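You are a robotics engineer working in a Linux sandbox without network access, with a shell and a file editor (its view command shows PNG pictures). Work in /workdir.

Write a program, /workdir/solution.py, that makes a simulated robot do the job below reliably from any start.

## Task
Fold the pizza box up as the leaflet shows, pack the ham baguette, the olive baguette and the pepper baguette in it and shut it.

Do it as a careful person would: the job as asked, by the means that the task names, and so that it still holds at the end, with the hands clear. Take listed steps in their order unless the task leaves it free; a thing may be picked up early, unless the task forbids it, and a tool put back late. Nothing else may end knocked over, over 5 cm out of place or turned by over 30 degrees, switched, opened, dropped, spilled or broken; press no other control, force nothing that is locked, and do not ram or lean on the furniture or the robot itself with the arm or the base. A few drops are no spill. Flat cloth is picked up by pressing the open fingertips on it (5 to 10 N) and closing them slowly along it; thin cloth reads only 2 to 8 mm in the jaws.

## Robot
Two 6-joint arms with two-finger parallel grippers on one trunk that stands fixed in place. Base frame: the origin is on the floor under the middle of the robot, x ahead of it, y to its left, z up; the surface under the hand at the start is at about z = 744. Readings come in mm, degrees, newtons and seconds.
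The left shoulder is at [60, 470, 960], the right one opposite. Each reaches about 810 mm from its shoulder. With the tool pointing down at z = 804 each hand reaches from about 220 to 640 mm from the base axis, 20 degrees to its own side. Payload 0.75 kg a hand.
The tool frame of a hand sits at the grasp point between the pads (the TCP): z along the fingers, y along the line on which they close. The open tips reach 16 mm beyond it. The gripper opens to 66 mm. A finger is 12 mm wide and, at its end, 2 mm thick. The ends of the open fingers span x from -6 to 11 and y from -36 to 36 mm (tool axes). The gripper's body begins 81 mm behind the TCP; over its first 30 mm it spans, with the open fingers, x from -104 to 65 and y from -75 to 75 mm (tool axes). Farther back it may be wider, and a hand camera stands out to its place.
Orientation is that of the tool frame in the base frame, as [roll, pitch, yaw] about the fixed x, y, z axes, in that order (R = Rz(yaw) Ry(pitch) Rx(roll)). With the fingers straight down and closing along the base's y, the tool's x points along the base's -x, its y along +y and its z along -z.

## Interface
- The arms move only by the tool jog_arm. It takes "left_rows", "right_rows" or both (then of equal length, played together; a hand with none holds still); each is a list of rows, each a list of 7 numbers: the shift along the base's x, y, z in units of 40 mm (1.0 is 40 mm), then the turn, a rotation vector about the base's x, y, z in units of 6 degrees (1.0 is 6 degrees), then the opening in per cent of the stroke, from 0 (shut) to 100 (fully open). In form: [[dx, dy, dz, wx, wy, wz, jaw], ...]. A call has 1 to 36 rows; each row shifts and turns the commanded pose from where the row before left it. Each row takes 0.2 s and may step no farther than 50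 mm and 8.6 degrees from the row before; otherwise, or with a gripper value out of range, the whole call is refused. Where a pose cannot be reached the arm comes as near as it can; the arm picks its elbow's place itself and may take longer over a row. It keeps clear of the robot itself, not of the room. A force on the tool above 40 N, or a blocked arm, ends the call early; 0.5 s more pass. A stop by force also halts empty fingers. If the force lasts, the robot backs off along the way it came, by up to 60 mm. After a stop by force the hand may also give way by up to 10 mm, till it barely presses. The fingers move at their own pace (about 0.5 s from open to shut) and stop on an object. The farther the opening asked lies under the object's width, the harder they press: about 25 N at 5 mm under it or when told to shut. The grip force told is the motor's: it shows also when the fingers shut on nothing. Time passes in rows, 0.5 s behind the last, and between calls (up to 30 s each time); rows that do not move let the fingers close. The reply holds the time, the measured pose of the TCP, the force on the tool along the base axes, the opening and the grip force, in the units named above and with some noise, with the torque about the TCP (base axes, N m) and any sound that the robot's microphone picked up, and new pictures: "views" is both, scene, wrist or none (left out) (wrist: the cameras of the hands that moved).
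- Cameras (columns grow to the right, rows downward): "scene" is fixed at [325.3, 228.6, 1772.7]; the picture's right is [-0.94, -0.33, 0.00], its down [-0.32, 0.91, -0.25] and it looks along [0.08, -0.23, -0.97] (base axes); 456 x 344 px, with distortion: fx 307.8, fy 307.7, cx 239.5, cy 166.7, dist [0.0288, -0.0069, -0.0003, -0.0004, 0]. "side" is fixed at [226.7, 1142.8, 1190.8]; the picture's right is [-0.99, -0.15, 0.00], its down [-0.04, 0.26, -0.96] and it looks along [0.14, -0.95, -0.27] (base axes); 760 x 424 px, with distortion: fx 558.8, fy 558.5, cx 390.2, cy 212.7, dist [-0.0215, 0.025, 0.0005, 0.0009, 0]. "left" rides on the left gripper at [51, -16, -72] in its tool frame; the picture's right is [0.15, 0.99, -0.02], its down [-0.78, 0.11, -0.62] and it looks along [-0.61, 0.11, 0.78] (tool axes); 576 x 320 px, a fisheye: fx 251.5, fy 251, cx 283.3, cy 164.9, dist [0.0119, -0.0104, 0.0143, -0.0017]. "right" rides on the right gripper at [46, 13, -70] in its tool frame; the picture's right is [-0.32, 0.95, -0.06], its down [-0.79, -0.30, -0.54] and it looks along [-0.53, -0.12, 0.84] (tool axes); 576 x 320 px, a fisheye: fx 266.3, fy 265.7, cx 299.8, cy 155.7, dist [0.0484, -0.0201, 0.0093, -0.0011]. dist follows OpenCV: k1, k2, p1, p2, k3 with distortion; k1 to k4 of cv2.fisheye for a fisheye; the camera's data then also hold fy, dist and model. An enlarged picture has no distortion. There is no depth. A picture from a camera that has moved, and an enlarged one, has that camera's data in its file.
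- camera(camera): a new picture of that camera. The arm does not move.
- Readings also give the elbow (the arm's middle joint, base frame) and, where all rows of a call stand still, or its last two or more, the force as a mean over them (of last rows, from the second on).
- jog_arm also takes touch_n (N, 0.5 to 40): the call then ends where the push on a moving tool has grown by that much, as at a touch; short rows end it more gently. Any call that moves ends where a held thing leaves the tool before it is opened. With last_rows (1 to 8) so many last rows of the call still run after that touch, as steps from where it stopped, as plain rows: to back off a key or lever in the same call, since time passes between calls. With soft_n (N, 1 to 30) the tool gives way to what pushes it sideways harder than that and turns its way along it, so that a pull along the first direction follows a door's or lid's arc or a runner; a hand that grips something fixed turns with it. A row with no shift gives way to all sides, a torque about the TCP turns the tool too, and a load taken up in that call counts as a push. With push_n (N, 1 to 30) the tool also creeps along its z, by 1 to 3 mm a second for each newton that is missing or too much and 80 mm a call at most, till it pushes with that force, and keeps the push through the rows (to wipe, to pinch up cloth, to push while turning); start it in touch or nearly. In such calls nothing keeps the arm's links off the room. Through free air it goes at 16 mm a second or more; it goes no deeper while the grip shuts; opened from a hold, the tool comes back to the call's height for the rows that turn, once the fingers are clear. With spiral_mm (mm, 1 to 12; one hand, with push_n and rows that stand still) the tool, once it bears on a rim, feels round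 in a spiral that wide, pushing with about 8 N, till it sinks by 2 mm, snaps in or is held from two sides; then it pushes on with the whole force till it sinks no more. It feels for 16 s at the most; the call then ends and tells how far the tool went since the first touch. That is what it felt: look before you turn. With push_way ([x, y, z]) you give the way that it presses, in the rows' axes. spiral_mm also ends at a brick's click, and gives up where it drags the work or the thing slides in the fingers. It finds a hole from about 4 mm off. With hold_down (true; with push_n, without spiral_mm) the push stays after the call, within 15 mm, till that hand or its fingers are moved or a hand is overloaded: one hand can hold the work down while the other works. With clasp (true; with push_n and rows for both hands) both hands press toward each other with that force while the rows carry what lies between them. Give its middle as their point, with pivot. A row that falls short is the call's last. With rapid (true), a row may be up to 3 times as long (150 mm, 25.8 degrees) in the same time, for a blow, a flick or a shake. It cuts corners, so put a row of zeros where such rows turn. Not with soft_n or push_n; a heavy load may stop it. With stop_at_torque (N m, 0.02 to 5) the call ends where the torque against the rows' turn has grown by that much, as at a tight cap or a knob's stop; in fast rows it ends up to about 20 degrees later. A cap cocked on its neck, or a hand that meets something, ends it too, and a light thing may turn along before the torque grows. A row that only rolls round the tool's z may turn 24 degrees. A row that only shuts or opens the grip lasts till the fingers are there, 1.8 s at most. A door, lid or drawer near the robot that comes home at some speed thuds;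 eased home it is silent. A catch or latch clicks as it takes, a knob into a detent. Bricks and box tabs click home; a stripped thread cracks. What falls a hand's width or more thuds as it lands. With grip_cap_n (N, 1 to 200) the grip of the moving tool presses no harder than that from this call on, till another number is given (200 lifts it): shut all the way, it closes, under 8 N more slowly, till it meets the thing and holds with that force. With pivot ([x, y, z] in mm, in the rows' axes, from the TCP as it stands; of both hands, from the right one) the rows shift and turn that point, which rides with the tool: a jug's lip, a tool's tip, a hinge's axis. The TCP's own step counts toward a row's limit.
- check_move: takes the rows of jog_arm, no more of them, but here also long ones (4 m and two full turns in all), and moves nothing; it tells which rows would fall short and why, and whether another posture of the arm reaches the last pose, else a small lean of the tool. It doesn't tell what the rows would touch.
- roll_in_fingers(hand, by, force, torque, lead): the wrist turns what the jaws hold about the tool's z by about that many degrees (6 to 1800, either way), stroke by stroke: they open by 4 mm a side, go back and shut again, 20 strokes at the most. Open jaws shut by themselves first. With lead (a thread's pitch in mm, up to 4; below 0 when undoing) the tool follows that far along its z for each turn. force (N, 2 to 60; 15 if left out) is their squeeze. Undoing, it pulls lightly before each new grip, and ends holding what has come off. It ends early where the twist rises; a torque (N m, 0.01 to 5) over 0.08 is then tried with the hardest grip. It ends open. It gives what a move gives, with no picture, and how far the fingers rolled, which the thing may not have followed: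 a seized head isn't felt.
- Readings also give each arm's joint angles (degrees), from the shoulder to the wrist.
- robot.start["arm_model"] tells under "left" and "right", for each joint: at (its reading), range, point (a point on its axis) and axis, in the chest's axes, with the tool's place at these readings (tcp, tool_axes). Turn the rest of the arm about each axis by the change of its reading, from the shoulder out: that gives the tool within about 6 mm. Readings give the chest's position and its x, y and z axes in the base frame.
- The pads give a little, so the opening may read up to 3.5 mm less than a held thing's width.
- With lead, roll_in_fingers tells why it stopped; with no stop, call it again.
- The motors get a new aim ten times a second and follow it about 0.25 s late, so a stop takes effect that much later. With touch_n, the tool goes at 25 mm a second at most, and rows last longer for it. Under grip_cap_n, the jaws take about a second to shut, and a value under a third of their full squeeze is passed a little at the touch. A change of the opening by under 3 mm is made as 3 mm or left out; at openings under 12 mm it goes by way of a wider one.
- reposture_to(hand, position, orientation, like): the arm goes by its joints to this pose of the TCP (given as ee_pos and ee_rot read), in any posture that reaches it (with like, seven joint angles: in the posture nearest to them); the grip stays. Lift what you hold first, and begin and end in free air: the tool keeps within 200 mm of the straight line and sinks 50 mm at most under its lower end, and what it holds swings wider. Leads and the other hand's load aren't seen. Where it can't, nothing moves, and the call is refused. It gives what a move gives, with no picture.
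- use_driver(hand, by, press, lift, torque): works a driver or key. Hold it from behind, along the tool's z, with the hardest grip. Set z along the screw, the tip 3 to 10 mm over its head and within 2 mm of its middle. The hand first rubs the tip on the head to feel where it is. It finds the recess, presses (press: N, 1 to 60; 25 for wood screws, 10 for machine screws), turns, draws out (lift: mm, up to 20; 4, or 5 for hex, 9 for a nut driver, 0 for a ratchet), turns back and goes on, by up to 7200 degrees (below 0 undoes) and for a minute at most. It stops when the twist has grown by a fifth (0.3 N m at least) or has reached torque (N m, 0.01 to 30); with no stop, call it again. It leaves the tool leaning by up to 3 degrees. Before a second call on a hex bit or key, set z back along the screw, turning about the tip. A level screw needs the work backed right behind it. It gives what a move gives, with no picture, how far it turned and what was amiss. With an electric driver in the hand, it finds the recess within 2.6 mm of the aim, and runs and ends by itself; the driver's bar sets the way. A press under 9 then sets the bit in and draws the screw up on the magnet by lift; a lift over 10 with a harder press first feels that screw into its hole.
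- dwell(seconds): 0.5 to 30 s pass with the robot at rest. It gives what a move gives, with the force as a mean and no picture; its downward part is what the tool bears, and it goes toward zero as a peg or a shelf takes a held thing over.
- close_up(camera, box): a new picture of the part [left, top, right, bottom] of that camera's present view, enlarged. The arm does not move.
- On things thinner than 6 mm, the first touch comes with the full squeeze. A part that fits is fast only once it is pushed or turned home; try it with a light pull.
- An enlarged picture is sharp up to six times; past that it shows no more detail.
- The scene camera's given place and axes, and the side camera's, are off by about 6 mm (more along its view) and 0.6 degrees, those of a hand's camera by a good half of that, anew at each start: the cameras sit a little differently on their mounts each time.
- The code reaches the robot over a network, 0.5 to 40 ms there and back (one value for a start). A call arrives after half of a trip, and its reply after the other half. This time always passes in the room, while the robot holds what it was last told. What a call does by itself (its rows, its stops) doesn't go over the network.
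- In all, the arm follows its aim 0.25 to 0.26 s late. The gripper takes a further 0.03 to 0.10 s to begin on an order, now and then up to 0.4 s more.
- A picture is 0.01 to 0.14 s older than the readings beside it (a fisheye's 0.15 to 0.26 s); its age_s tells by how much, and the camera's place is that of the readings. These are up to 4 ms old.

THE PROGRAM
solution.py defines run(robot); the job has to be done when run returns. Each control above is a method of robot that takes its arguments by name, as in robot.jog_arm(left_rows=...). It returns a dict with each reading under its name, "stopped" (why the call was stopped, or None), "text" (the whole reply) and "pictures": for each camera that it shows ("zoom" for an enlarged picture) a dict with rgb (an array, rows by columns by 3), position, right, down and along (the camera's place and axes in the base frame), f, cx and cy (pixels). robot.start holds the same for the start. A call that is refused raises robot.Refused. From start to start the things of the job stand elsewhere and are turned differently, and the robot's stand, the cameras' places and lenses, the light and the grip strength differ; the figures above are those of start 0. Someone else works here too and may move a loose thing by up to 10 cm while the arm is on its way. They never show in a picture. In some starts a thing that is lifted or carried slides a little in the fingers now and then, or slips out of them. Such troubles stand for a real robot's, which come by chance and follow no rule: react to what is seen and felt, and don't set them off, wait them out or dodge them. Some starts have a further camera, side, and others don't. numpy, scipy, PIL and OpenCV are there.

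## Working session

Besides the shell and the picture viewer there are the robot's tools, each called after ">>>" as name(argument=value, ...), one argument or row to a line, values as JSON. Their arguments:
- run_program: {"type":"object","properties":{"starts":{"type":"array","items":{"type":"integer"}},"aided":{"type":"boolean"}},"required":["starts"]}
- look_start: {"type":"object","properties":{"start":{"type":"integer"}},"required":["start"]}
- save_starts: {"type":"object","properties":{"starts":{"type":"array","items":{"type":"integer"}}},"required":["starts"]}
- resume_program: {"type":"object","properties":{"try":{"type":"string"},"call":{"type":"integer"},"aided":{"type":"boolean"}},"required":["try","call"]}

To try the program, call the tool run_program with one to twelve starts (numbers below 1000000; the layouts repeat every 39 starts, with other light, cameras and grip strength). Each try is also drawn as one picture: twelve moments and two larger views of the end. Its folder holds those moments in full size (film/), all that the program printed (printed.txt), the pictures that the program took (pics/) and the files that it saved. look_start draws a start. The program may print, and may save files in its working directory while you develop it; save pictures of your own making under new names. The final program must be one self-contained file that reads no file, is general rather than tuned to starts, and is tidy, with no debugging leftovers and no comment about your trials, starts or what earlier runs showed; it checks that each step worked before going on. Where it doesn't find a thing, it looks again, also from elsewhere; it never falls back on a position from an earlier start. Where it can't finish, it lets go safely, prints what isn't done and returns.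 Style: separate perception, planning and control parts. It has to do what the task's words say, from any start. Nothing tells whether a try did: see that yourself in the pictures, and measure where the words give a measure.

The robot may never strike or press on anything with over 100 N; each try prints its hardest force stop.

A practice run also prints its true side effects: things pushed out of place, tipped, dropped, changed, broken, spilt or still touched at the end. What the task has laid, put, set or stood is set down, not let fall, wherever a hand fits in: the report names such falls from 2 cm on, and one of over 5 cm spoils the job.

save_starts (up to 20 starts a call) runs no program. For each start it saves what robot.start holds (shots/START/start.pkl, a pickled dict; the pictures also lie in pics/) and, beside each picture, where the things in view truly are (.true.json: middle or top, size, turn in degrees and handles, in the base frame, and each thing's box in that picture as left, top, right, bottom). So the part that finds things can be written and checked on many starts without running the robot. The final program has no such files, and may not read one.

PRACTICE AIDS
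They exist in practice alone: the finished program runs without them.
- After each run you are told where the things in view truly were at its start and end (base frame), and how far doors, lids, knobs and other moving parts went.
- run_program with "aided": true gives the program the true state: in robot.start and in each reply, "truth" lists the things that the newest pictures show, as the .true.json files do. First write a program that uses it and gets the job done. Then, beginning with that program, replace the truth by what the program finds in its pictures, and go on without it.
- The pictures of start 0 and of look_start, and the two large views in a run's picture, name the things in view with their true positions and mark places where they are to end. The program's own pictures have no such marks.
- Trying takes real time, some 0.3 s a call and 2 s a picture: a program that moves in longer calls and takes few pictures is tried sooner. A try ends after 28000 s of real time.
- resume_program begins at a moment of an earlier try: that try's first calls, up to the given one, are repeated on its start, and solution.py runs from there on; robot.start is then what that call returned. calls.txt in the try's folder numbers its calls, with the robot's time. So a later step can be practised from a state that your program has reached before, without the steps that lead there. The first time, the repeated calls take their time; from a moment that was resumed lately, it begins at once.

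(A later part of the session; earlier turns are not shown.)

```bash
cd /workdir && cat src/a_kin.py src/b_box.py
```

```text
import re
from contextlib import suppress
from dataclasses import dataclass, field, replace
from functools import cached_property
from itertools import compress, permutations, product
from random import random

import cv2
import numpy as np
from scipy.ndimage import map_coordinates
from scipy.optimize import least_squares
from scipy.spatial.distance import cdist
from scipy.spatial.transform import Rotation

# ======================================================================================
# Geometry and kinematics (millimetres and degrees throughout)
# ======================================================================================

HANDS = ("left", "right")
UP = np.array([0.0, 0.0, 1.0])
DOWN = np.diag([-1.0, 1.0, -1.0])
FLANGE = np.array([[0.0, 0.0, 1.0], [0.0, 1.0, 0.0], [-1.0, 0.0, 0.0]])
UPPER_ARM = np.array([60.0, 0.0, 300.0])
FOREARM = 300.0
HAND = 199.8
TIP = 16.0
STROKE = 66.0
JOINT_LOW = np.array([-120.0, -70.0, 26.0, -168.0, 16.0, -168.0])
JOINT_HIGH = np.array([120.0, 67.0, 160.0, 168.0, 121.0, 168.0])


def vec(*values):
    return np.array(values, float)


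def unit(v):
    return v / np.maximum(np.linalg.norm(v, axis=-1, keepdims=True), 1e-12)


def sin(angle):
    return np.sin(np.radians(angle))


def cos(angle):
    return np.cos(np.radians(angle))


def atan2(y, x):
    return np.degrees(np.arctan2(y, x))


def wrap(angle, period=360.0):
    return (angle + period / 2) % period - period / 2


def rx(angle):
    c, s = cos(angle), sin(angle)
    return np.array([[1, 0, 0], [0, c, -s], [0, s, c]])


def ry(angle):
    c, s = cos(angle), sin(angle)
    return np.array([[c, 0, s], [0, 1, 0], [-s, 0, c]])


def rz(angle):
    c, s = cos(angle), sin(angle)
    return np.array([[c, -s, 0], [s, c, 0], [0, 0, 1]])


def turn(rotvec):
    """Rotation matrix of a rotation vector."""
    return cv2.Rodrigues(np.radians(np.asarray(rotvec, float)))[0]


def turn_of(matrix):
    """Rotation vector of a rotation matrix."""
    return np.degrees(Rotation.from_matrix(matrix).as_rotvec())


def lean(heading, tilt):
    """Rotation that swings a downward tool's tip by `tilt` towards `heading`."""
    return turn(tilt * vec(sin(heading), -cos(heading), 0))


class Chain:
    """Kinematics of one six-joint arm."""

    def __init__(self, shoulder):
        self.shoulder = np.asarray(shoulder, float)

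    def frames(self, q):
        """Points on and directions of the joint axes, then the TCP's place and axes."""
        r0 = rz(q[0])
        elbow = self.shoulder + r0 @ ry(q[1]) @ UPPER_ARM
        r2 = r0 @ ry(q[1] + q[2] - 90)
        wrist = elbow + FOREARM * r2[:, 0]
        r4 = r2 @ rx(q[3]) @ ry(q[4])
        points = np.array([self.shoulder, self.shoulder, elbow, wrist, wrist, wrist])
        axes = np.array([UP, r0[:, 1], r0[:, 1], r2[:, 0], r4[:, 1], r4[:, 0]])
        return points, axes, wrist + HAND * r4[:, 0], r4 @ rx(q[5]) @ FLANGE

    def pose(self, q):
        return self.frames(q)[2:]

    def jacobian(self, q):
        points, axes, tcp, _ = self.frames(q)
        return np.c_[np.radians(np.cross(axes, tcp - points)), axes].T

    def gravity(self, q):
        """Approximate torque of the arm's own weight on each joint."""
        points, axes, tcp, rot = self.frames(q)
        masses = ((0.79, points[1] + 0.69 * (points[2] - points[1]), 2),
                  (0.73, points[2] + 0.62 * (points[3] - points[2]), 3),
                  (0.72, tcp + rot @ vec(-10, 0, -100), 6))
        torque = np.zeros(6)
        for mass, centre, n in masses:
            arm = centre - points[:n]
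            torque[:n] += 9.81e-3 * mass * (arm[:, 0] * axes[:n, 1] - arm[:, 1] * axes[:n, 0])
        return torque

    def joints(self, tcp, rot):
        """Joint angles (elbow up, wrist bent down) for any number of poses; NaN if out of reach."""
        wrist = tcp - HAND * rot[..., 2] - self.shoulder
        upper, span = np.linalg.norm(UPPER_ARM), np.linalg.norm(wrist, axis=-1)
        span = np.where((span > 60) & (span < upper + FOREARM - 0.5), span, np.nan)
        crook = atan2(UPPER_ARM[0], UPPER_ARM[2])
        rise = np.degrees(np.arccos((upper ** 2 + span ** 2 - FOREARM ** 2) / (2 * upper * span)))
        bend = np.degrees(np.arccos((upper ** 2 + FOREARM ** 2 - span ** 2) / (2 * upper * FOREARM)))
        q0 = atan2(wrist[..., 1], wrist[..., 0])
        q1 = 90 - atan2(wrist[..., 2], np.hypot(wrist[..., 0], wrist[..., 1])) - rise - crook
        q2 = 180 - bend + crook
        c0, s0, c2, s2 = (f(a)[..., None] for a in (q0, q1 + q2 - 90) for f in (cos, sin))
        x, y, z = np.moveaxis(rot @ FLANGE.T, -2, 0)
        x, y = c0 * x + s0 * y, c0 * y - s0 * x
        x, z = c2 * x - s2 * z, s2 * x + c2 * z
        q4 = atan2(np.hypot(x[..., 1], x[..., 2]), x[..., 0])
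        return np.stack([q0, q1, q2, atan2(y[..., 0], -z[..., 0]), q4, atan2(x[..., 1], x[..., 2])], -1)

    def bones(self, q):
        """Points along the forearm and on into the hand."""
        points, _, tcp, _ = self.frames(q)
        return np.r_[np.linspace(points[2], points[3], 9), np.linspace(points[3], tcp, 6)[1:3]]

    def tip_pose(self, q):
        tcp, rot = self.pose(q)
        return tcp + TIP * rot[:, 2], rot

    def solve(self, tip, rot):
        return self.joints(tip - TIP * rot[..., 2], rot)


# The hand's rail, motor, bracket and camera, as blocks in tool axes from between the fingertips.
HAND_PARTS = np.array([[[-30, -75, -121], [30, 75, -97]], [[-33, -33, -250], [33, 33, -121]],
                       [[-104, -22, -158], [-30, 22, -108]], [[30, -28, -115], [66, 28, -78]]], float)


def finger_size(depth):
    """Half the width, and the thickness, of a finger so far behind its tip."""
    return np.minimum(6 + 0.35 * depth, 27), np.minimum(2 + 0.43 * depth, 26)


def finger_points(gap, depths):
    return np.array([(sx * finger_size(d)[0], sy * (gap / 2 + finger_size(d)[1]), -d)
                     for d in depths for sx in (-1, 1) for sy in (-1, 1)])


BODY_POINTS = np.array([corner for part in HAND_PARTS for corner in product(*part.T)]
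                       + [(x, y, -97) for x in (-30, 30) for y in (-40, 0, 40)]
                       + [(x, y, -185) for x in (-33, 33) for y in (-33, 33)] + [(0, -75, -97), (0, 75, -97)])
SHUT_HAND, OPEN_HAND = (np.r_[finger_points(gap, (0, 15, 32, 57)), BODY_POINTS] for gap in (0, STROKE))


def hand_points(tips, rots, gaps):
    """Points on the hand's surface, for each of several poses."""
    shapes = SHUT_HAND + (OPEN_HAND - SHUT_HAND) * (gaps / STROKE)[:, None, None]
    return tips[:, None] + shapes @ rots.transpose(0, 2, 1)


def hand_distance(points, tips, rots, gaps, spared=0.0):
    """Distance of points from the hand in each of several poses; the `spared` end of the fingers is left out."""
    x, y, z = np.moveaxis((points - tips[:, None]) @ rots, -1, 0)
    width, thickness = finger_size(np.maximum(-z, 0))
    beyond = np.abs(y) - gaps[:, None] / 2
    distance = np.maximum.reduce([np.abs(x) - width, -beyond, beyond - thickness, z + spared, -97 - z])
    for low, high in HAND_PARTS:
        faces = [np.maximum(a - v, v - b) for v, a, b in zip((x, y, z), low, high)]
        distance = np.minimum(distance, np.maximum.reduce(faces))
    return distance

# ======================================================================================
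# The box: its cut, in the frame of its base (x to the far side, y to the front wall)
# ======================================================================================

CARD = 3.2


def mirrored(half):
    return half + [(-x, y) for x, y in reversed(half)]


def cut_panels():
    """Each panel's parent, a point on its crease, its way from the crease, and its flat outline."""
    panels = {
        "base": (None, (0, 0), (0, 1), mirrored([(91.5, -96.5), (91.5, 96.5)])),
        "front": ("base", (0, 96.5), (0, 1), mirrored([(93, 96.5), (93, 144.5)])),
        "rim": ("front", (0, 144.5), (0, 1), mirrored([(88.6, 144.5), (88.6, 151.4)])),
        "inner": ("rim", (0, 151.4), (0, 1), mirrored([(88.6, 151.4), (86, 196.4)])),
        "back": ("base", (0, -96.5), (0, -1), mirrored([(91, -145), (91, -96.5)])),
        "lid": ("back", (0, -145), (0, -1), mirrored([(87.3, -326.2), (87.3, -145)])),
        "flap": ("lid", (0, -326.2), (0, -1), mirrored([(70.7, -365.3), (82, -326.2)]))}
    for s, side in ((1, "far"), (-1, "near")):
        for name, parent, crease, way, outline in (
                (side, "base", (91.5, 0), (1, 0), [(91.5, -93.2), (139.5, -93.2), (139.5, 93.2), (91.5, 93.2)]),
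                (side + " front ear", side, (116.3, 93.2), (0, 1),
                 [(94.8, 93.2), (137.9, 93.2), (137.9, 132.5), (128, 152.3), (94.8, 152.3)]),
                (side + " back ear", side, (116.3, -93.2), (0, -1),
                 [(94.8, -147.5), (128, -147.5), (137.9, -129), (137.9, -93.2), (94.8, -93.2)]),
                (side + " wing", "lid", (87.3, -236), (1, 0),
                 [(87.3, -318.5), (127.2, -304.3), (127.2, -194), (120.5, -180), (112, -166.5), (102.5, -156.5),
                  (87.3, -150.5)])):
            panels[name] = (parent, (s * crease[0], crease[1]), (s * way[0], way[1]),
                            [(s * x, y) for x, y in outline][::s])
    return {name: (parent, vec(*crease, 0), vec(*way, 0), np.c_[outline, np.zeros(len(outline))])
            for name, (parent, crease, way, outline) in panels.items()}


def outline_points(outline, step):
    """Points along a closed outline, and the outward normal at each."""
    points, normals = [], []
    for a, b in zip(outline, np.roll(outline, -1, 0)):
        count = int(np.ceil(np.linalg.norm(b - a) / step))
        points += [a + (b - a) * (i + 0.5) / count for i in range(count)]
        normals += [np.cross(unit(b - a), UP)] * count
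    return np.array(points), np.array(normals)


PANELS = cut_panels()
SURFACES = {name: np.concatenate([outline, outline_points(outline, 10)[0],
                                  outline_points((outline + outline.mean(0)) / 2, 30)[0]])
            for name, (_, _, _, outline) in PANELS.items()}


class Box:
    """Where the box stands (the table's point under its middle) and how far each crease is folded."""

    def __init__(self, origin, yaw, folds=None):
        self.origin, self.yaw = np.array(origin, float), float(yaw)
        self.folds = dict(folds or dict.fromkeys(PANELS, 0.0))

    @property
    def rot(self):
        return rz(self.yaw)

    def at(self, x, y, z=0.0):
        return self.origin + self.rot @ vec(x, y, z)

    def local(self, points):
        return (points - self.origin) @ self.rot

    def folded(self, changes):
        return Box(self.origin, self.yaw, {**self.folds, **changes})

    def frame(self, name):
        """Rotation and shift that take a panel's flat coordinates to the base frame."""
        parent, crease, way, _ = PANELS[name]
        if parent is None:
            return self.rot, self.origin + CARD / 2 * UP
        rot, shift = self.frame(parent)
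        fold = turn(self.folds[name] * vec(way[1], -way[0], 0))
        return rot @ fold, shift + rot @ (crease - fold @ crease)

    def place(self, name, points):
        rot, shift = self.frame(name)
        return np.asarray(points, float) @ rot.T + shift

    def crease(self, name):
        """A crease's middle and its axes: out to the unfolded panel, along the crease, and to the inside."""
        parent, crease, way, _ = PANELS[name]
        return self.place(parent, crease), self.frame(parent)[0] @ np.c_[way, np.cross(UP, way), UP]

    def surface(self):
        return np.concatenate([self.place(name, points) for name, points in SURFACES.items()])

    def standing(self):
        return [wall for wall in ("far", "near", "front") if self.folds[wall] > 65]

    def at_origin(self):
        return Box(np.zeros(3), 0, self.folds)


class Block:
    """A convex obstacle, as planes with outward normals."""

    def __init__(self, normals, points):
        self.normals = unit(np.array(normals, float))
        self.offsets = (self.normals * points).sum(1)

    def distance(self, points):
        return (self.normals @ points.reshape(-1, 3).T - self.offsets[:, None]).max(0).reshape(points.shape[:-1])


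def upright_block(centre, yaw, size, slanted=False):
    """A block standing on `centre`; a slanted one slopes down to its own -y edge."""
    normals = np.r_[np.eye(3), -np.eye(3)[:2]]
    points = normals * size * vec(0.5, 0.5, 1)
    if slanted:
        normals[4] = 0, -size[2], size[1]
    return Block(normals @ rz(yaw).T, centre + points @ rz(yaw).T)


def hull_block(points):
    """The upright prism round points."""
    corners = points[cv2.convexHull(points[:, :2].astype(np.float32), returnPoints=False)[:, 0]]
    return Block(np.cross(np.roll(corners, -1, 0) - corners, UP), corners)


def platform_blocks(table_height):
    """The robot's slab, under which flat card fits, and its column; both with the margin that it keeps from them."""
    return [Block([(1, 0, 0), UP, -UP], [(180, 0, 0), 845 * UP, (table_height + 12) * UP]),
            Block([(1, 0, 0), (1, 1, 0), (1, -1, 0), UP], [(100, 0, 0), (100, 190, 0), (100, -190, 0), 845 * UP])]
```

```bash
cd /workdir && cat src/e_plan.py
```

```text
# ======================================================================================
# Planning: the choice of hands, strokes, the box's place, and routes through the air
# ======================================================================================


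def penalty(margin, comfortable):
    """Nothing for a comfortable margin, rising to 3 as it shrinks, and endless where there is none."""
    return np.where(margin >= 0, 3 * np.clip(1 - margin / comfortable, 0, 1) ** 2, np.inf)


def posture_cost(q):
    """Cost of joint paths (..., keys, 6) that come near the joints' limits or the wrist's dead point."""
    margins = np.minimum(q - JOINT_LOW, JOINT_HIGH - q).min(-2)
    jump = np.abs(np.diff(q, axis=-2)).max((-1, -2), initial=0)
    return penalty(margins, vec(5, 7, 5, 20, 14, 10)).sum(-1) + penalty(60 - jump, 35)


def spared_points(touches):
    return np.concatenate([np.full(len(points), 97.0 * (name in touches)) for name, points in SURFACES.items()])


@dataclass
class Room:
    """What stands round the box, and the outline of the table as far as it is known."""
    tall: list
    low: list
    table: Block

    @property
    def blocks(self):
        return self.tall + self.low

    def clearance(self, points):
        return np.minimum.reduce([block.distance(points) for block in self.blocks])

    def inset(self, points):
        return -self.table.distance(points)


@dataclass
class Plan:
    cost: float = np.inf
    box: Box = None
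    hands: tuple = ()
    strokes: tuple = ()

    def __lt__(self, other):
        return self.cost < other.cost


class Planner:
    """Picks among the variants of a stroke, for the box where it stands or where it could be slid to.

    `places` gives the cost of sliding it to each; `whim` lets chance choose among variants that are about as good.
    """

    def __init__(self, chains, room, box, places=None, whim=0.0):
        self.chains, self.room, self.box, self.whim = chains, room, box, whim
        self.slides = places or {box: 0.0}
        self.places = list(self.slides)
        self.rots = np.array([place.rot for place in self.places])
        self.origins = np.array([place.origin for place in self.places])
        self.surfaces = {}

    def surface(self, folds):
        tag = tuple(folds.items())
        if tag not in self.surfaces:
            self.surfaces[tag] = self.box.at_origin().folded(folds).surface()
        return self.surfaces[tag]

    def heading(self, hand):
        x, y, _ = self.box.local(self.chains[hand].shoulder)
        return atan2(-y, -x)

    def everywhere(self, points, which=slice(None)):
        return self.origins[which, None] + points @ self.rots[which].transpose(0, 2, 1)

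    def cost(self, hand, stroke, surfaces=None):
        """Cost of a stroke for one hand, at each place."""
        tips, rots, gaps = stroke.poses()
        cost = posture_cost(self.chains[hand].solve(self.everywhere(tips), self.rots[:, None] @ rots))
        good = np.isfinite(cost)
        if not good.any():
            return cost
        points = hand_points(tips, rots, gaps)
        if surfaces is None:
            surfaces = np.array([self.surface(key.folds) for key in stroke.keys])
        card = hand_distance(surfaces, tips, rots, gaps, spared_points(stroke.touches))
        card = np.where(surfaces[..., 2] > CARD, card, np.inf).min()
        cost += stroke.cost + self.whim * random() + penalty(card - 3, 10) + penalty(points[:, 8:, 2].min() - 4, 6)
        if np.isfinite(cost).any():
            cost[good] += 2 * penalty(self.room.clearance(self.everywhere(points.reshape(-1, 3), good)).min(1) + 2, 20)
            on_table = points[[key.mark == "table" for key in stroke.keys], :4].reshape(-1, 3)
            cost[good] += penalty(self.room.inset(self.everywhere(on_table, good)).min(1, initial=99) - 2, 10)
        return cost

    def place_cost(self, states):
        """Cost of sliding the box to each place, and of its raised panels coming near other things there."""
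        raised = self.everywhere(states[states[:, 2] > 3 * CARD][::5])
        return list(self.slides.values()) + penalty(self.room.clearance(raised).min(1) + 2, 12)

    def with_holder(self, strokes, make_holds):
        """The best stroke for one hand together with a hold for the other."""
        states = np.unique(np.concatenate([self.surface(key.folds) for key in strokes[0].keys]).round(), axis=0)
        place_cost, best = self.place_cost(states), Plan()
        every_state = np.array([self.surface(key.folds) for key in strokes[0].keys[::2]])
        for worker, holder in (HANDS, HANDS[::-1]):
            works = sorted(((self.cost(worker, s) + place_cost, s) for s in strokes), key=lambda w: w[0].min())
            if works[0][0].min() >= best.cost:
                continue
            holds = [(self.cost(holder, h, every_state), h) for h in make_holds(self.box.at_origin(), self.heading(holder))]
            holds = [(cost, h) for cost, h in holds if np.isfinite(cost).any()]
            if not holds:
                continue
            hold_costs = np.array([cost for cost, _ in holds])
            held = Stroke([h.keys[0] for _, h in holds], ()).poses()
            for cost, stroke in works[:40]:
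                if cost.min() >= best.cost:
                    break
                twist = np.cross(stroke.load[0] - held[0], stroke.load[1])[:, 2]
                pair = penalty(hands_apart(stroke.poses(), held) - 6, 22) + 1.8 * penalty(1500 - np.abs(twist), 1500)
                total = cost + hold_costs + pair[:, None]
                for h in np.argsort(total.min(1))[:30]:
                    plan = Plan(total[h].min(), self.places[total[h].argmin()], (worker, holder), (stroke, holds[h][1]))
                    if plan < best:
                        best = min(best, replace(plan, cost=plan.cost + penalty(self.arms_apart(plan) - 88, 25)))
        return best

    def arms_apart(self, plan):
        """The least distance between the middles of the two arms, in a plan's two strokes."""
        bones = []
        for hand, stroke in zip(plan.hands, plan.strokes):
            chain, (tips, rots, _) = self.chains[hand], Stroke(in_base_frame(stroke.keys, plan.box), ()).poses()
            bones.append(np.concatenate([chain.bones(q) for q in chain.solve(tips, rots)]))
        return cdist(*bones).min()

    def in_turn(self, parts, hands):
        """The best stroke of each part, for hands that work clear of each other."""
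        states = np.concatenate([self.surface(key.folds) for strokes in parts for key in strokes[0].keys])
        costs = [np.array([self.cost(hand, s) for s in strokes]) for hand, strokes in zip(hands, parts)]
        total = self.place_cost(states) + sum(cost.min(0) for cost in costs)
        p = total.argmin()
        return Plan(total[p], self.places[p], hands, [strokes[cost[:, p].argmin()] for strokes, cost in zip(parts, costs)])

    def for_packing(self, loaf, slot):
        """The best way for either hand to lay a baguette across the box at `slot`."""
        room = replace(self.room, low=[])
        anywhere, best = Planner(self.chains, room, self.box, self.slides), Plan()
        place_cost = self.place_cost(self.surface({}))
        for pitch, hand in product((0, -10, 10, -19, 19, -26, 26, -33, 33, -40, 40), HANDS):
            put_pitch = np.clip(0.6 * pitch, -16, 16)
            for put in loaf_grips(vec(0, slot), 0, put_pitch, 48):
                costs = anywhere.cost(hand, put) + place_cost
                place = self.places[costs.argmin()]
                there = Planner(self.chains, room, place, whim=self.whim)
                for pick in loaf_grips(place.local(loaf[:3]), loaf[3] - place.yaw, pitch, 60):
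                    if costs.min() + pick.cost < best.cost:
                        for stroke in carry_strokes(pick, put, pitch - put_pitch):
                            cost = there.cost(hand, stroke)[0] + place_cost[costs.argmin()]
                            best = min(best, Plan(cost, place, (hand,), (stroke,)))
        return best

    def for_sliding(self):
        """The hand and the hold, on a wall if one stands, that suit all the places."""
        options = []
        for hand in HANDS:
            for hold in wall_grips(self.box.at_origin()) or hold_strokes(self.box, self.heading(hand)):
                key = hold.keys[0]
                q = self.chains[hand].solve(self.everywhere(key.tip[None])[:, 0], self.rots @ key.rot)
                cost = self.cost(hand, hold).max() + posture_cost(q) + 4 * key.rot[2, 2] + np.linalg.norm(key.tip) / 200
                options.append((cost, hand, hold))
        cost, hand, hold = min(options, key=lambda option: option[0])
        if not np.isfinite(cost):
            raise Trouble("no hand can slide the box")
        return hand, hold


def hands_apart(moving, standing):
    """For each standing pose of one hand, its least distance from the other hand in all its moving poses."""
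    one = hand_distance(hand_points(*standing).reshape(-1, 3), *moving).min(0).reshape(len(standing[0]), -1)
    return np.minimum(one.min(1), hand_distance(hand_points(*moving).reshape(-1, 3), *standing).min(1))


def places_within_sliding(box, room, fineness):
    """Places that the box can be slid to without leaving the table or meeting other things, with the cost of each."""
    shape = box.at_origin().surface()

    def clearances(moves, thinning=1):
        points = posed(shape[::thinning], np.r_[box.origin, box.yaw] + moves)
        return np.stack([block.distance(points).min(-1) for block in room.blocks], -1)

    swings = np.arange(-63, 64, 9 / fineness) if box.standing() else [0]
    moves = grid(np.arange(-144, 145, 12 / fineness), np.arange(-96, 241, 24 / fineness), [0], swings)
    moves = moves[(room.inset(box.origin + moves[:, :3]) > min(45, room.inset(box.origin) - 1))
                  & (np.abs(box.yaw + moves[:, 3]) < max(45, abs(box.yaw) + 1))]
    first = clearances(np.zeros(4))
    least = np.minimum(8 / fineness, first - 0.1)
    moves = np.concatenate([some[(clearances(some, 5) > least).all(1)] for some in np.array_split(moves, 40)])
    moves = moves[::len(moves) // 2500 + 1]
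    on_way = np.min([clearances(part * moves) for part in np.linspace(1, 0, 12, endpoint=False)], axis=0)
    free, risk = (on_way > least - 2).all(1), (np.minimum(first, 20) - on_way).max(1, initial=0) / 20
    costs = 1 + np.linalg.norm(moves[:, :2], axis=1) / 150 + np.abs(moves[:, 3]) / 50 + 2 * risk ** 2
    return {Box(box.origin + move[:3], box.yaw + move[3], box.folds): cost for move, cost in zip(moves[free], costs[free])}


def in_base_frame(keys, box):
    return [replace(key, tip=box.at(*key.tip), rot=box.rot @ key.rot, push=box.rot @ key.push) for key in keys]


class Route:
    """An arm's way through the air, row by row, by straight lines in its joints."""

    def __init__(self, chain, corners, gaps):
        self.joints = [corners[0]]
        for a, b in zip(corners, corners[1:]):
            rates = np.array([chain.jacobian(a + t * (b - a)) @ (b - a) for t in (0, 0.5, 1)]).reshape(3, 2, 3)
            rows = int(max((np.linalg.norm(rates, axis=2) / (42, 7.6)).max(), np.abs(b - a).max() / 11)) + 1
            self.joints += list(np.linspace(a, b, rows + 1)[1:])
        frames = [chain.frames(q) for q in self.joints]
        self.gaps = np.linspace(*gaps, len(frames))
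        self.rots = np.array([frame[3] for frame in frames])
        self.tips = np.array([frame[2] for frame in frames]) + TIP * self.rots[:, :, 2]
        self.bones = np.array([chain.bones(q) for q in self.joints])
        self.points = hand_points(self.tips, self.rots, self.gaps)

    def distance(self, points, rows=slice(None)):
        """Least distance of points (the same for all rows, or a set for each) from hand and forearm."""
        hand = hand_distance(points, self.tips[rows], self.rots[rows], self.gaps[rows]).min(1)
        forearm = np.linalg.norm(points[..., None, ::2, :] - self.bones[rows, :9, None], axis=-1).min((1, 2)) - 35
        return np.minimum(hand, forearm)


def crowding(clearances, wanted):
    """Cost of a way that comes nearer to something than `wanted`, and nearer than its own ends do."""
    rows = np.arange(len(clearances))
    allowed = np.minimum(wanted, np.minimum(clearances[0] + 2 * rows, clearances[-1] + 2 * rows[::-1]))
    return 2 * (allowed - clearances).max() + 200 * np.any(clearances < np.minimum(allowed, 4) - 1)


def parked(hand, outwards=-12):
    return vec(outwards if hand == "left" else -outwards, -8, 105, 0, 70, 0)


def viewpoints(chain, room, box, targets, distances):
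    """Joint angles at which a hand, well clear of everything, has one of the targets beyond its fingertips."""
    rots = np.array([lean(heading, tilt) @ rz(twist) @ DOWN
                     for heading, tilt, twist in product(range(0, 360, 45), (12, 36), range(0, 360, 30))])
    sights = rots @ vec(-0.5, 0, 0.87)
    rots, sights = rots[sights[:, 2] < -0.7], sights[sights[:, 2] < -0.7]
    tips = np.concatenate([target - distance * sights for target, distance in product(targets, distances)])
    rots = np.resize(rots, (len(tips), 3, 3))
    q = chain.solve(tips, rots)
    q, tips, rots = (v[posture_cost(q[:, None]) < 0.5] for v in (q, tips, rots))
    gaps = np.full(len(q), STROKE)
    return q[np.minimum(room.clearance(hand_points(tips, rots, gaps)).min(1),
                        hand_distance(box.surface()[::2], tips, rots, gaps).min(1)) > 45]


def most_varied(postures, first, count):
    """Postures that differ most from each other, in an order that keeps the way short."""
    chosen, tour = [first], [first]
    for _ in range(min(count, len(postures))):
        chosen.append(postures[np.linalg.norm((postures[:, None] - chosen) * (2, 2, 2, 1, 1, 0.3), axis=2).min(1).argmax()])
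    while len(chosen) > 1:
        tour.append(chosen.pop(1 + np.abs(chosen[1:] - tour[-1]).max(1).argmin()))
    return tour[1:]


def plan_routes(chains, room, box, starts, goals):
    """Rows of (joints, gap) that take the hands from their starts to their goals, each a (joints, gap)."""
    card, options = box.surface(), []
    card = card[card[:, 2] > box.origin[2] + CARD] if max(box.folds.values()) > 10 else card[::8]
    for hand in HANDS:
        (a, from_gap), (b, to_gap) = starts[hand], goals.get(hand, starts[hand])
        rise, back = vec(0, -1, 0, 0, 0, 0), vec(0, -1, 1, 0, 0, 0)
        detours = [[]] + [[a + up * rise + near * back, b + up * rise + near * back]
                          for up, near in ((5, 0), (12, 0), (24, 0), (40, 0), (10, 15), (20, 30))]
        detours += [[a + up * rise, parked(hand), b + up * rise] for up in (10, 30)]
        routes = [Route(chains[hand], [a, *detour, b], (from_gap, to_gap))
                  for detour in (detours if hand in goals else [[]])]
        costs = [crowding(np.minimum.reduce([r.distance(card), room.clearance(r.points).min(1),
                                             r.points[..., 2].min(1) - box.origin[2]]), 25) for r in routes]
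        options.append(sorted(zip(costs, routes), key=lambda option: option[0] + len(option[1].joints)))
    best = np.inf, None
    for (cost_a, a), (cost_b, b) in product(*options):
        for waits in ((0, 0), (0, len(a.joints) // 2), (len(b.joints) // 2, 0), (0, len(a.joints)), (len(b.joints), 0)):
            length = max(waits[0] + len(a.joints), waits[1] + len(b.joints))
            if cost_a + cost_b + length >= best[0]:
                continue
            i, j = (np.clip(np.arange(length) - wait, 0, len(r.joints) - 1) for wait, r in zip(waits, (a, b)))
            apart = np.minimum.reduce([a.distance(b.points[j], i), b.distance(a.points[i], j),
                                       [cdist(*bones).min() - 80 for bones in zip(a.bones[i], b.bones[j])]])
            cost = cost_a + cost_b + length + crowding(apart, 30)
            if cost < best[0]:
                best = cost, {hand: [(r.joints[k], r.gaps[k]) for k in rows[1:]]
                              for hand, r, rows in zip(HANDS, (a, b), (i, j)) if hand in goals}
    return best
```

```bash
cd /workdir && cat src/f_ctl.py; cat dev/dbg.py dev/e20.py mk; cat dev/rec.py dev/tr.py
```

```text
# ======================================================================================
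# Control
# ======================================================================================


class Trouble(Exception):
    """A step cannot be carried out."""


class NoWay(Trouble):
    """The hands cannot get to where they are wanted, and have not moved."""


class NotSeen(Trouble):
    """The pictures do not show the box as it is thought to be."""


class Servo:
    """Makes up for the soft joints: their give under load, and their friction.

    It learns the offset between the robot's commanded pose and the one tracked here (6 numbers)
    and how much the friction of the shoulder and the elbow differs from the usual (2 numbers).
    """

    GIVE = vec(0.25, 0.2, 0.12, 0.4, 0.2, 2.0)
    FRICTION = vec(0.17, 0.48, 0.4, 0.2, 0.25, 0.2)
    LOAD_FRICTION = vec(0, 0.09, 0, 0, 0, 0)
    SCATTER = vec(0.16, 0.22, 0.3, 0.33, 0.26, 0.4)

    def __init__(self, chain):
        self.chain = chain
        self.mean = np.zeros(8)
        self.cov = np.diag(vec(2.5, 2.5, 6, 1.2, 1.2, 0.6, 0.08, 0.08) ** 2)

    def band(self, q):
        extra = vec(0, *self.mean[6:], 0, 0, 0)
        return self.FRICTION + self.LOAD_FRICTION * np.abs(self.chain.gravity(q)) + extra

    def command(self, q, sense, push):
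        """The pose to command so that joints moving in `sense` rest at `q` and press with `push`."""
        torque = self.chain.gravity(q) - np.degrees(self.chain.jacobian(q)[:3].T @ push) / 1000
        tcp, rot = self.chain.pose(q - self.GIVE * torque + self.band(q) * sense)
        return tcp - self.mean[:3], rot @ turn(-self.mean[3:6])

    def learn(self, wanted, reached, sense, travel):
        """Update from the end of a move through free air."""
        use = travel > self.band(reached) + 0.3
        if not use.any() or abs(reached[4]) < 12 or reached[2] < 25:
            return
        inverse = np.linalg.inv(self.chain.jacobian(reached))
        inverse[:, 3:] = inverse[:, 3:] @ self.chain.pose(reached)[1]
        h = np.c_[inverse, -np.diag(sense)[:, 1:3]][use]
        gain = self.cov @ h.T @ np.linalg.inv(h @ self.cov @ h.T + np.diag(self.SCATTER[use] ** 2))
        self.mean = self.mean + gain @ (reached - wanted)[use]
        self.cov = self.cov - gain @ h @ self.cov + np.diag(vec(0.1, 0.1, 0.15, 0.02, 0.02, 0.02, 0, 0) ** 2)


class Arm:
    """One arm. Poses are true ones, of the point midway between the fingertips."""

    def __init__(self, name, start):
        self.name = name
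        model = start["arm_model"][name]
        self.chain = Chain(vec(*start["chest position"]) + vec(*model["point"][1]))
        self.signs = np.where([1, 0, 0, 1, 0, 1], np.sign(model["axis"][0][2]), 1)
        self.servo = Servo(self.chain)
        self.zero_error = np.zeros(6)
        self.read(start)
        self.gap, self.at_work = self.width, False
        self.restart()

    def read(self, reply):
        rot = Rotation.from_euler("xyz", reply[self.name + "_ee_rot"], degrees=True).as_matrix()
        self.read_pose = vec(*reply[self.name + "_ee_pos"]), rot
        coarse = vec(*reply[self.name + "_joint angles"])[[0, 1, 3, 4, 5, 6]] * self.signs
        fine = self.chain.joints(*self.read_pose)
        self.q_read = fine if np.abs(fine - coarse).max() < 3 else coarse
        self.width = reply[self.name + "_grip_width"]
        self.force = vec(*reply[self.name + "_contact_force"])

    def restart(self):
        """Take up the commanded pose afresh from where the arm rests."""
        self.sense, self.travel, self.push = np.zeros(6), np.zeros(6), np.zeros(3)
        self.q_aim = self.q_read.copy()
        self.sent = self.servo.command(self.q_read, self.sense, self.push)
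        self.servo.cov = self.servo.cov + np.diag(vec(2, 2, 3.5, 0.5, 0.5, 0.4, 0, 0) ** 2)

    @property
    def q(self):
        return self.q_read + self.zero_error

    @property
    def pose(self):
        return self.chain.tip_pose(self.q)

    @property
    def aim(self):
        return Key(*self.chain.tip_pose(self.q_aim + self.zero_error), self.gap, push=self.push)

    def line(self, keys):
        """Rows of (joints, gap, push) on straight lines through keys."""
        last, q, path = self.aim, self.q_aim + self.zero_error, []
        for key in keys:
            swing = turn_of(key.rot @ last.rot.T)
            n = int(max(np.linalg.norm(key.tip - last.tip) / key.step, np.linalg.norm(swing) / min(key.step, 6.5),
                        abs(key.gap - last.gap) / (3 * key.step)) + 0.8) or 1
            for t in np.arange(1, n + 1) / n:
                before, q = q, self.chain.solve(last.tip + t * (key.tip - last.tip), turn(t * swing) @ last.rot)
                jump = np.abs(q - before).max()
                if not jump < 50:
                    raise Trouble(f"the {self.name} hand cannot reach {np.round(key.tip)}")
                path += [(part, last.gap + t * (key.gap - last.gap), last.push + t * (key.push - last.push))
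                         for part in np.linspace(before, q, int(jump / 12) + 2)[1:]]
            last = key
        return path

    def rows_to(self, q, gap, push):
        """The rows that take the joints to `q`, with sag and friction made up for."""
        q = q - self.zero_error
        change = q - self.q_aim
        sense = np.where(np.abs(change) > 0.01, np.sign(change), self.sense)
        self.travel = np.where(sense == self.sense, self.travel, 0) + np.abs(change)
        tcp, rot = self.servo.command(q, sense, push)
        shift, swing = tcp - self.sent[0], turn_of(rot @ self.sent[1].T)
        self.sense, self.q_aim, self.sent, self.gap, self.push = sense, q, (tcp, rot), gap, push
        n = int(max(np.linalg.norm(shift) / 49, np.linalg.norm(swing) / 8.5)) + 1
        return [[*(shift / 40 / n).tolist(), *(swing / 6 / n).tolist(), self.jaw]] * n

    @property
    def jaw(self):
        return float(np.clip(100 * self.gap / STROKE, 0, 100))


class Rig:
    """The robot's two arms."""

    def __init__(self, robot):
        self.robot = robot
        self.arms = {name: Arm(name, robot.start) for name in HANDS}
        self.chains = {name: arm.chain for name, arm in self.arms.items()}
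        self.clicks = 0

    def call(self, control, **arguments):
        reply = getattr(self.robot, control)(**arguments)
        if "left_ee_pos" in reply:
            for arm in self.arms.values():
                arm.read(reply)
        self.clicks += sum(line.count("click") for line in reply["text"].splitlines() if line.startswith("heard"))
        return reply

    def play(self, paths, free=False, carrying=False, **options):
        """Run paths ({arm: [(joints, gap, push), ...]}) together."""
        length = max(len(path) for path in paths.values())
        done = stops = 0
        while done < length:
            rows, steps = {arm: [] for arm in paths}, []
            while done < length and len(steps) <= 32:
                for arm, path in paths.items():
                    rows[arm] += arm.rows_to(*path[min(done, len(path) - 1)])
                steps += [done] * (max(len(r) for r in rows.values()) - len(steps))
                for arm in paths:
                    rows[arm] += [[0.0] * 6 + [arm.jaw]] * (len(steps) - len(rows[arm]))
                done += 1
            reply = self.call("jog_arm", **{arm.name + "_rows": r for arm, r in rows.items()}, **options)
            stopped = reply["stopped"] or "out of reach" in reply["text"] and "a pose is out of reach"
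            if stopped:
                for arm in paths:
                    arm.restart()
                stops += 1
                if carrying or stops > 12 or "held thing" not in stopped:
                    raise Trouble(stopped)
                done = steps[max(int(re.search(r"row (\d+)|$", stopped)[1] or 0) - 1, 0)]
        for arm in paths:
            if free:
                arm.servo.learn(arm.q_aim, arm.q_read, arm.sense, arm.travel)
            arm.travel = np.zeros(6)

    def follow(self, arm, keys, holder=None, **options):
        """Go through keys; a holder braces against the level part of their push."""
        paths, arm.at_work = {arm: arm.line(keys)}, True
        if holder:
            q, down = holder.q_aim + holder.zero_error, holder.push[2]
            paths[holder] = [(q, holder.gap, vec(*-push[:2], down)) for _, _, push in paths[arm]]
        self.play(paths, **options)

    def reach(self, arm, most=24.0):
        """Bear harder in the way of the present push till the hand has got to its aim."""
        q, key = arm.q_aim + arm.zero_error, arm.aim
        way, force = unit(key.push), np.linalg.norm(key.push)
        while force <= most and way @ (key.tip - arm.pose[0]) > 0.7:
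            arm.q_aim = arm.q_read.copy()
            self.play({arm: [(q, key.gap, way * (force - 2))]})
            force += min(0.8 + 0.6 * way @ (key.tip - arm.pose[0]), 4)

    def swing(self, outwards):
        """Swing both arms aside, high above the table."""
        routes = {arm: Route(arm.chain, [arm.q, parked(hand, outwards)], (STROKE, STROKE))
                  for hand, arm in self.arms.items()}
        self.play({arm: [(q, STROKE, np.zeros(3)) for q in route.joints] for arm, route in routes.items()}, free=True)

    def travel(self, room, box, goals):
        """Take hands through the air to their goals: a key, or joint angles."""
        starts = {hand: (arm.q_aim + arm.zero_error, arm.gap) for hand, arm in self.arms.items()}
        goals = {hand: (self.chains[hand].solve(goal.tip, goal.rot), goal.gap) if isinstance(goal, Key)
                 else (goal, STROKE) for hand, goal in goals.items()}
        if not all(np.isfinite(q).all() for q, _ in goals.values()):
            raise NoWay("a hand cannot reach where it is needed")
        cost, routes = plan_routes(self.chains, room, box, starts, goals)
        if cost > 200:
            raise NoWay("there is no free way for the hands")
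        self.play({self.arms[hand]: [(q, gap, np.zeros(3)) for q, gap in rows] for hand, rows in routes.items()},
                  free=True, grip_cap_n=200)
        for hand in goals:
            self.arms[hand].at_work = False

    def let_go(self, *arms):
        """Stop pushing, open the jaws, and draw the hands back as far as the arms allow."""
        paths = {}
        for arm in arms:
            eased = lifted(arm.aim, 0)
            loose = replace(eased, gap=np.clip(max(arm.gap, arm.width + 10), 36, STROKE))
            backs = [lifted(loose, 0, length * unit(UP - loose.rot[:, 2]), step=15) for length in (48, 24)]
            backs = [key for key in backs if np.isfinite(posture_cost(arm.chain.solve(key.tip, key.rot)[None]))]
            paths[arm] = arm.line([eased, loose, loose, loose, *backs[:1]])
        if paths:
            self.play(paths)

    def press(self, arm, key, newtons):
        """Set the hand down at a key, then bear straight down from where it rests."""
        self.follow(arm, [lifted(key, 8), replace(key, push=-6 * UP, step=4)])
        arm.q_aim, arm.sense = arm.q_read.copy(), vec(0, 1, 0, 0, 0, 0)
        self.play({arm: [(arm.q, arm.gap, -newtons * UP)]})
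import pickle
np.set_printoptions(precision=1,suppress=True,linewidth=170)
LOG=[];EXTRA={};OUT=open('out.txt','w')
import builtins
def say(*a): builtins.print(*a,file=OUT,flush=True)
_call=Rig.call
def _logged(self,control,**kw):
    r=_call(self,control,**kw); self.last=r
    for t in r.get('truth',[]):
        EXTRA[t['name']]=t
        if t['name'][10:] in NAMES: TF[NAMES[t['name'][10:]]]=t['now']
    LOG.append(dict({k:v for k,v in r.items() if k!='pictures'},job=jobstate(),name=control,kw=kw,TF=dict(TF),extra=dict(EXTRA),st={h:dict(q=a.q,q_read=a.q_read,q_aim=a.q_aim,sense=a.sense,travel=a.travel,sent=a.sent,gap=a.gap,mean=a.servo.mean.copy(),cov=a.servo.cov.copy(),zero=a.zero_error,push=a.push.copy(),pose=a.pose,aim=(a.aim.tip,a.aim.rot)) for h,a in self.arms.items()}))
    ex=[l for l in r['text'].split('\n') if l and not l.startswith(('left_','right_','chest','time','truth')) and 'joints allow' not in l and l!='taken' and 'stops so far' not in l and 'of its own' not in l or 'sound' in l or 'heard' in l]
    if ex: say('  #',len(LOG),ex)
    return r
Rig.call=_logged
def savelog(): LOG.append(dict(LOG[-1],job=jobstate(),st={h:dict(LOG[-1]['st'][h],zero=a.zero_error) for h,a in JOB[0].rig.arms.items()})); pickle.dump(LOG,open('log.pkl','wb'))
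def _proj(p,X):
    d=np.asarray(X,float)-p['position']; return np.array([p['f']*(d@p['right'])/(d@p['along'])+p['cx'],p['f']*(d@p['down'])/(d@p['along'])+p['cy']]),d@p['along']
SHORT={'right side':'Rs','left side':'Ls','right front ear':'Rfe','left front ear':'Lfe','right back ear':'Rbe','left back ear':'Lbe','front wall':'fw','wall top':'wt','inner wall':'iw','back wall':'bw','lid':'lid','left lid wing':'Lw','right lid wing':'Rw','lid flap':'flap'}
def tstate(r):
    t={x['name']:x for x in r.get('truth',[])}; b=t.get('pizza box',{})
    return (f"box {b['centre'][0]:.0f},{b['centre'][1]:.0f},{wrap(b['yaw']-180):.0f} "+(f"t{b['tilt']} " if b['tilt'] else '') if b else '')+' '.join(f"{s}={t['pizza box '+n]['now']:.3g}" for n,s in SHORT.items() if 'pizza box '+n in t and abs(t['pizza box '+n]['now'])>.5)
def keep(p,name):
    cv2.imwrite(f's_{len(LOG):03d}_{name}.png',p['rgb'][:,:,::-1]); pickle.dump({k:v for k,v in p.items() if k!='rgb'},open(f's_{len(LOG):03d}_{name}.pkl','wb'))
def snap(rig,name,at,size=250,cam='side',arm=None):
    if not hasattr(rig,'_c'): rig._c=dict(rig.robot.start['pictures'])
    if cam in HANDS: r=rig.call('camera',camera=cam); keep(r['pictures'][cam],name)
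    else:
        if cam not in rig._c: rig._c[cam]=rig.call('camera',camera=cam)['pictures'][cam]
        p=rig._c[cam]; u,z=_proj(p,at); H,W=p['rgb'].shape[:2]; w=min(W/2,size/2*p['f']/z); h=w*H/W
        u=np.clip(u,[w,h],[W-w,H-h])
        r=rig.call('close_up',camera=cam,box=[int(u[0]-w),int(u[1]-h),int(u[0]+w),int(u[1]+h)]); keep(r['pictures']['zoom'],name)
    say(len(LOG),name,tstate(r),*([] if arm is None else ['| err',arm.pose[0]-arm.aim.tip,'F',arm.force,'w',arm.width]))
NAMES={'right side':'near','left side':'far','right front ear':'near front ear','left front ear':'far front ear','right back ear':'near back ear','left back ear':'far back ear','front wall':'front','wall top':'rim','inner wall':'inner','back wall':'back','lid':'lid','left lid wing':'far wing','right lid wing':'near wing','lid flap':'flap'}
TF=dict.fromkeys(PANELS,0.)
def truebox(r):
    t={x['name']:x for x in r['truth']}; b=t['pizza box']; seen={m:t['pizza box '+n] for n,m in NAMES.items() if 'pizza box '+n in t}
    TF.update({m:v['now'] for m,v in seen.items()})
    z=(sum(b['foot_top_z'])+b['centre'][2])/3-1.6
    def ok(m):
        p=PANELS[m][0]; return p=='base' or p in seen and ok(p)
    f=lambda x:np.concatenate([x[:2]-b['centre'][:2],[wrap(x[2]-b['yaw']+180)]]+[(Box([*x[:2],z],x[2],TF).place(m,PANELS[m][1])-v['pivot'])[:2] for m,v in seen.items() if ok(m)])
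    x=least_squares(f,[*b['centre'][:2],wrap(b['yaw']-180)]).x; return Box([*x[:2],z],x[2],TF)
def tbox(rig):
    b=truebox(rig.last); return b.origin,b.yaw
PREV={}
def delta(r):
    o=[]
    for w in tstate(r).replace('box ','box=').split():
        k,_,v=w.partition('=')
        if k=='box' or not v: ch=PREV.get(k)!=v
        else: ch=abs(float(PREV.get(k,0))-float(v))>1.5; w=f'{k}={float(v):.0f}'
        if ch: PREV[k]=v; o.append(w)
    return ' '.join(o)
def tell(rig,name,arm):
    say(len(LOG),name,delta(rig.last),'|',' '.join(f'{v:.0f}' for v in (arm.pose[0]-arm.aim.tip)@JOB[0].box.rot),f'w{arm.width:.0f} g{rig.last.get(arm.name+"_gripper_force",0):.0f} p{np.linalg.norm(arm.push):.0f}')
def ang(rig,s):
    t={x['name']:x for x in rig.last.get('truth',[])}
    for n,k in SHORT.items():
        if k==s and 'pizza box '+n in t: return t['pizza box '+n]['now']
    return np.nan
RESUME=None
_init=Rig.__init__
def _resumed(self,robot):
    self.last=robot.start
    if RESUME is None: return _init(self,robot)
    robot.start.setdefault('arm_model',RESUME['arm_model']); _init(self,robot); LOG.extend([None]*RESUME['n']); TF.update(RESUME['TF']); EXTRA.update(RESUME['extra']); self._c=RESUME['cams']
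    for h,a in self.arms.items():
        s=RESUME['st'][h]; a.q_aim,a.sense,a.sent,a.gap,a.servo.mean,a.servo.cov,a.zero_error=[s[k] for k in('q_aim','sense','sent','gap','mean','cov','zero')]; a.push=s.get('push',np.zeros(3))
Rig.__init__=_resumed

import time
_wh=Planner.with_holder
def _wh2(self,strokes,*a,**k):
    t=time.process_time(); p=_wh(self,strokes,*a,**k)
    say(f' plan {strokes[0].touches[0]} P={len(self.places)} {time.process_time()-t:.1f}s',*([None] if p.box is None else [f'{p.cost:.1f}',p.box.origin[:2].round(),round(p.box.yaw),p.hands[0],f'sc{p.strokes[0].cost:.1f}',p.strokes[0].keys[1].tip[:2].round(),'hold',p.strokes[1].keys[0].tip[:2],p.strokes[1].keys[0].rot[:2,2]])); return p
Planner.with_holder=_wh2
SNAP=set()
def _note(self,key,arm):
    tell(self.rig,(key.mark or 'end')+f" t{self.rig.last.get('time',0):.0f}",arm)
    if key.mark in SNAP: snap(self.rig,key.mark,arm.pose[0],300)
Job.note=_note

JOB=[]
def jobstate():
    if not JOB: return None
    j=JOB[0]; e=j.eyes; t=e.tracker
    return pickle.dumps(dict(colours=e.colours,mounts=e.mounts,tray=e.tray,unsure=e.unsure,tr=t and (t.mean,t.cov,t.locked),room=j.room and [vars(b) for b in (*j.room.blocks,j.room.table)],clicks=j.rig.clicks,rest={k:v for k,v in vars(j).items() if k not in('rig','eyes','room')}))
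def mkblock(d):
    b=Block.__new__(Block); vars(b).update(d); return b
_ji=Job.__init__
def _ji2(self,robot):
    if RESUME: robot.start['pictures']=RESUME['cams']
    _ji(self,robot); JOB.append(self); EXTRA.update({t['name']:t for t in robot.start.get('truth',[])})
    if RESUME:
        s=pickle.loads(RESUME['job']); e=self.eyes; e.colours,e.mounts=s['colours'],s['mounts']; e.tracker=Tracker(self.rig.chains,np.zeros(4)); e.tracker.mean,e.tracker.cov,e.tracker.locked=(*s['tr'],LOCKED)[:3]; e.tray=s.get('tray'); e.unsure=s.get('unsure',())
        bl=[mkblock(d) for d in s['room']]; self.room=Room(bl[:3],bl[3:-1],bl[-1]); vars(self).update(s['rest']); self.rig.clicks=s['clicks']
    else: pickle.dump(robot.start,open('start.pkl','wb'))
Job.__init__=_ji2
VIEWS=open('views.pkl','wb')
_view=Eyes.view
def _view2(self,camera,data):
    v=_view(self,camera,data); v.raw=dict(data,rgb=cv2.imencode('.png',data['rgb'])[1]); v.colours=self.colours[camera]; return v
Eyes.view=_view2
def record(eyes,views,**more):
    t=eyes.tracker
    pickle.dump(dict(n=len(LOG),locked=t.locked,unsure=eyes.unsure,mean=t.mean.copy(),cov=t.cov.copy(),TF=dict(TF),extra=dict(EXTRA),views=[(v.camera,v.raw,v.colours,v.mount,v.joints) for v in views],**more),VIEWS); VIEWS.flush()
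_fit=Tracker.fit
def _fit2(self,views,*a,**k):
    r=_fit(self,views,*a,**k); self.told=' '.join(f'{v.camera[0]}{m.sum()}/{len(m)}' for v,m in zip(views,r[0])); return r
Tracker.fit=_fit2
def versus(job):
    if 'pizza box' not in {t['name'] for t in job.rig.last.get('truth',[])}: return ''
    tb=truebox(job.rig.last); b=job.box
    return 'd '+' '.join(f'{v:.0f}' for v in (*(b.origin-tb.origin),b.yaw-tb.yaw))+' '+' '.join(f'{n}:{b.folds[n]:.0f}/{TF[n]:.0f}' for n in PANELS if abs(b.folds[n]-TF[n])>3)
# tracing only: the job itself uses no truth
print=say
_up=Eyes.update
def _up2(self,views):
    record(self,views); ok=_up(self,views); say(len(LOG),'see',ok,self.tracker.told,versus(JOB[0])); return ok
Eyes.update=_up2
_ff=find_fold
def find_fold(box,pictures,name,sp):
    a,m=_ff(box,pictures,name,sp); say(f'  fold {name}: {a[name]:.0f} ({m:.0f}) true {TF[name]:.0f}',*(f'{k} {v:.0f}/{TF[k]:.0f}' for k,v in list(a.items())[1:])); return a,m
def off(p,n): return (f'{p[0]-EXTRA[n]["centre"][0]:.0f},{p[1]-EXTRA[n]["centre"][1]:.0f},{wrap(p[3]-EXTRA[n]["yaw"],180):.0f}' if n in EXTRA else f'@{p[0]:.0f},{p[1]:.0f},{p[3]:.0f}')
_fr=Eyes.find_room
def _fr2(self,*e):
    t=time.process_time(); r=_fr(self,*e)
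    say(len(LOG),f'room {time.process_time()-t:.0f}s',*([None] if not r else [off(r[0],'leaflet'),off(r[1][0],'baking tray'),f'{r[1][1][0]:.0f}',*(n[0]+off(p,n+' baguette') for n,p in r[2].items())])); return r
Eyes.find_room=_fr2
_fl=Eyes.find_loaf
def _fl2(self,h,l):
    r=_fl(self,h,l); say(len(LOG),'loaf',None if r is None else r-l); return r
Eyes.find_loaf=_fl2
def timed(name):
    f=getattr(Planner,name)
    def g(self,*a):
        t=time.process_time(); p=f(self,*a)
        say(f' plan {name} P={len(self.places)} {time.process_time()-t:.1f}s',*([None] if p.box is None else [f'{p.cost:.1f}',p.box.origin[:2].round(),round(p.box.yaw),p.hands[0],*(f'sc{s.cost:.1f}' for s in p.strokes)])); return p
    setattr(Planner,name,g)
timed('for_packing'); timed('in_turn')
_ach=Job.achieve
def _ach2(self,name,*a):
    say('==',len(LOG),name); _ach(self,name,*a)
Job.achieve=_ach2
_run=run
def run(robot):
    try: _run(robot)
    finally: savelog()
Job.note=lambda self,key,arm: (key.mark in('crease','set','tabs','over') or key.step==5 and not key.mark) and _note(self,key,arm)
#!/bin/bash
cd /workdir; cat src/[a-y]_*.py dev/dbg.py > solution.py
[ -n "$RES" ] && python3 dev/res.py $RES >> solution.py
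cat "$@" >> solution.py; python3 -m py_compile solution.py
exec(open('/workdir/dev/load.py').read())
def records(run):
    d=glob.glob(f'/workdir/runs/{run}')[0]; f=open(d+'/views.pkl','rb'); st=d.split('start')[1].split('_')[0]
    s=pickle.load(open(sorted(glob.glob(f'/workdir/runs/*start{st}/start.pkl'))[-1],'rb')); ch={h:Arm(h,s).chain for h in HANDS}; out=[]
    while 1:
        try: out.append(dict(pickle.load(f),chains=ch))
        except EOFError: return out
def setup(r):
    T=Tracker(r['chains'],np.zeros(4)); T.mean,T.cov=r['mean'].copy(),r['cov'].copy(); T.locked=r.get('locked',{}); V=[]
    for cam,raw,col,mount,q in r['views']:
        data=dict(raw,rgb=cv2.imdecode(raw['rgb'],1)); v=View(cam,Picture(data,*col),mount,q); v.rgb=data['rgb']; T.place_camera(v); V.append(v)
    return T,V
def draw(T,v,k=1,text=''):
    T.place_camera(v); im=big(v.rgb,k); c=Contour(T.box,v.picture.position); u=v.picture.project(c.points)
    dots(im,u[c.against_table],(255,0,0),k); dots(im,u[~c.against_table],(0,0,255),k); cv2.putText(im,text,(4,16),0,.55,(0,255,255),1); return im
def state(run,n):
    L=pickle.load(open(glob.glob(f'/workdir/runs/{run}')[0]+'/log.pkl','rb')); s=pickle.loads(L[n]['job']); T=Tracker(None,np.zeros(4)); T.mean=s['tr'][0]; bl=[]
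    for d in s['room']: b=Block.__new__(Block); vars(b).update(d); bl.append(b)
    return T.box,Room(bl[:3],bl[3:-1],bl[-1]),L
CH={h:Chain([60,470 if h=='left' else -470,960]) for h in HANDS}
# trace: run first last panels...
import sys,pickle,glob,numpy as np
d=glob.glob(f'/workdir/runs/{sys.argv[1]}')[0]; L=pickle.load(open(d+'/log.pkl','rb')); P=sys.argv[4:]; print('n call',*P)
for n in range(int(sys.argv[2]),min(int(sys.argv[3]),len(L))+1):
    e=L[n-1]
    if e is None or e['name'] not in('jog_arm','dwell'): continue
    b=e['extra'].get('pizza box'); a=np.radians(b['yaw']-180); R=np.array([[np.cos(a),-np.sin(a),0],[np.sin(a),np.cos(a),0],[0,0,1]])
    o=[n,e['name'][0]+str(len(e['kw'].get('left_rows',e['kw'].get('right_rows',[])))),*[f"{e['TF'][p.replace('_',' ')]:.0f}" for p in P]]
    for h,s in e['st'].items():
        if s['push'][2]>-20 and h+'_rows' in e['kw']: o+=['|',h[0],'at',*((s['pose'][0]-b['centre'])@R).round().astype(int),'e',*((s['pose'][0]-s['aim'][0])@R).round().astype(int),f"w{e[h+'_grip_width']:.0f}/{s['gap']:.0f} g{e[h+'_gripper_force']:.0f} p",*(s['push']@R).round().astype(int)]
    print(*o,'STOP' if e['stopped'] else '')
```

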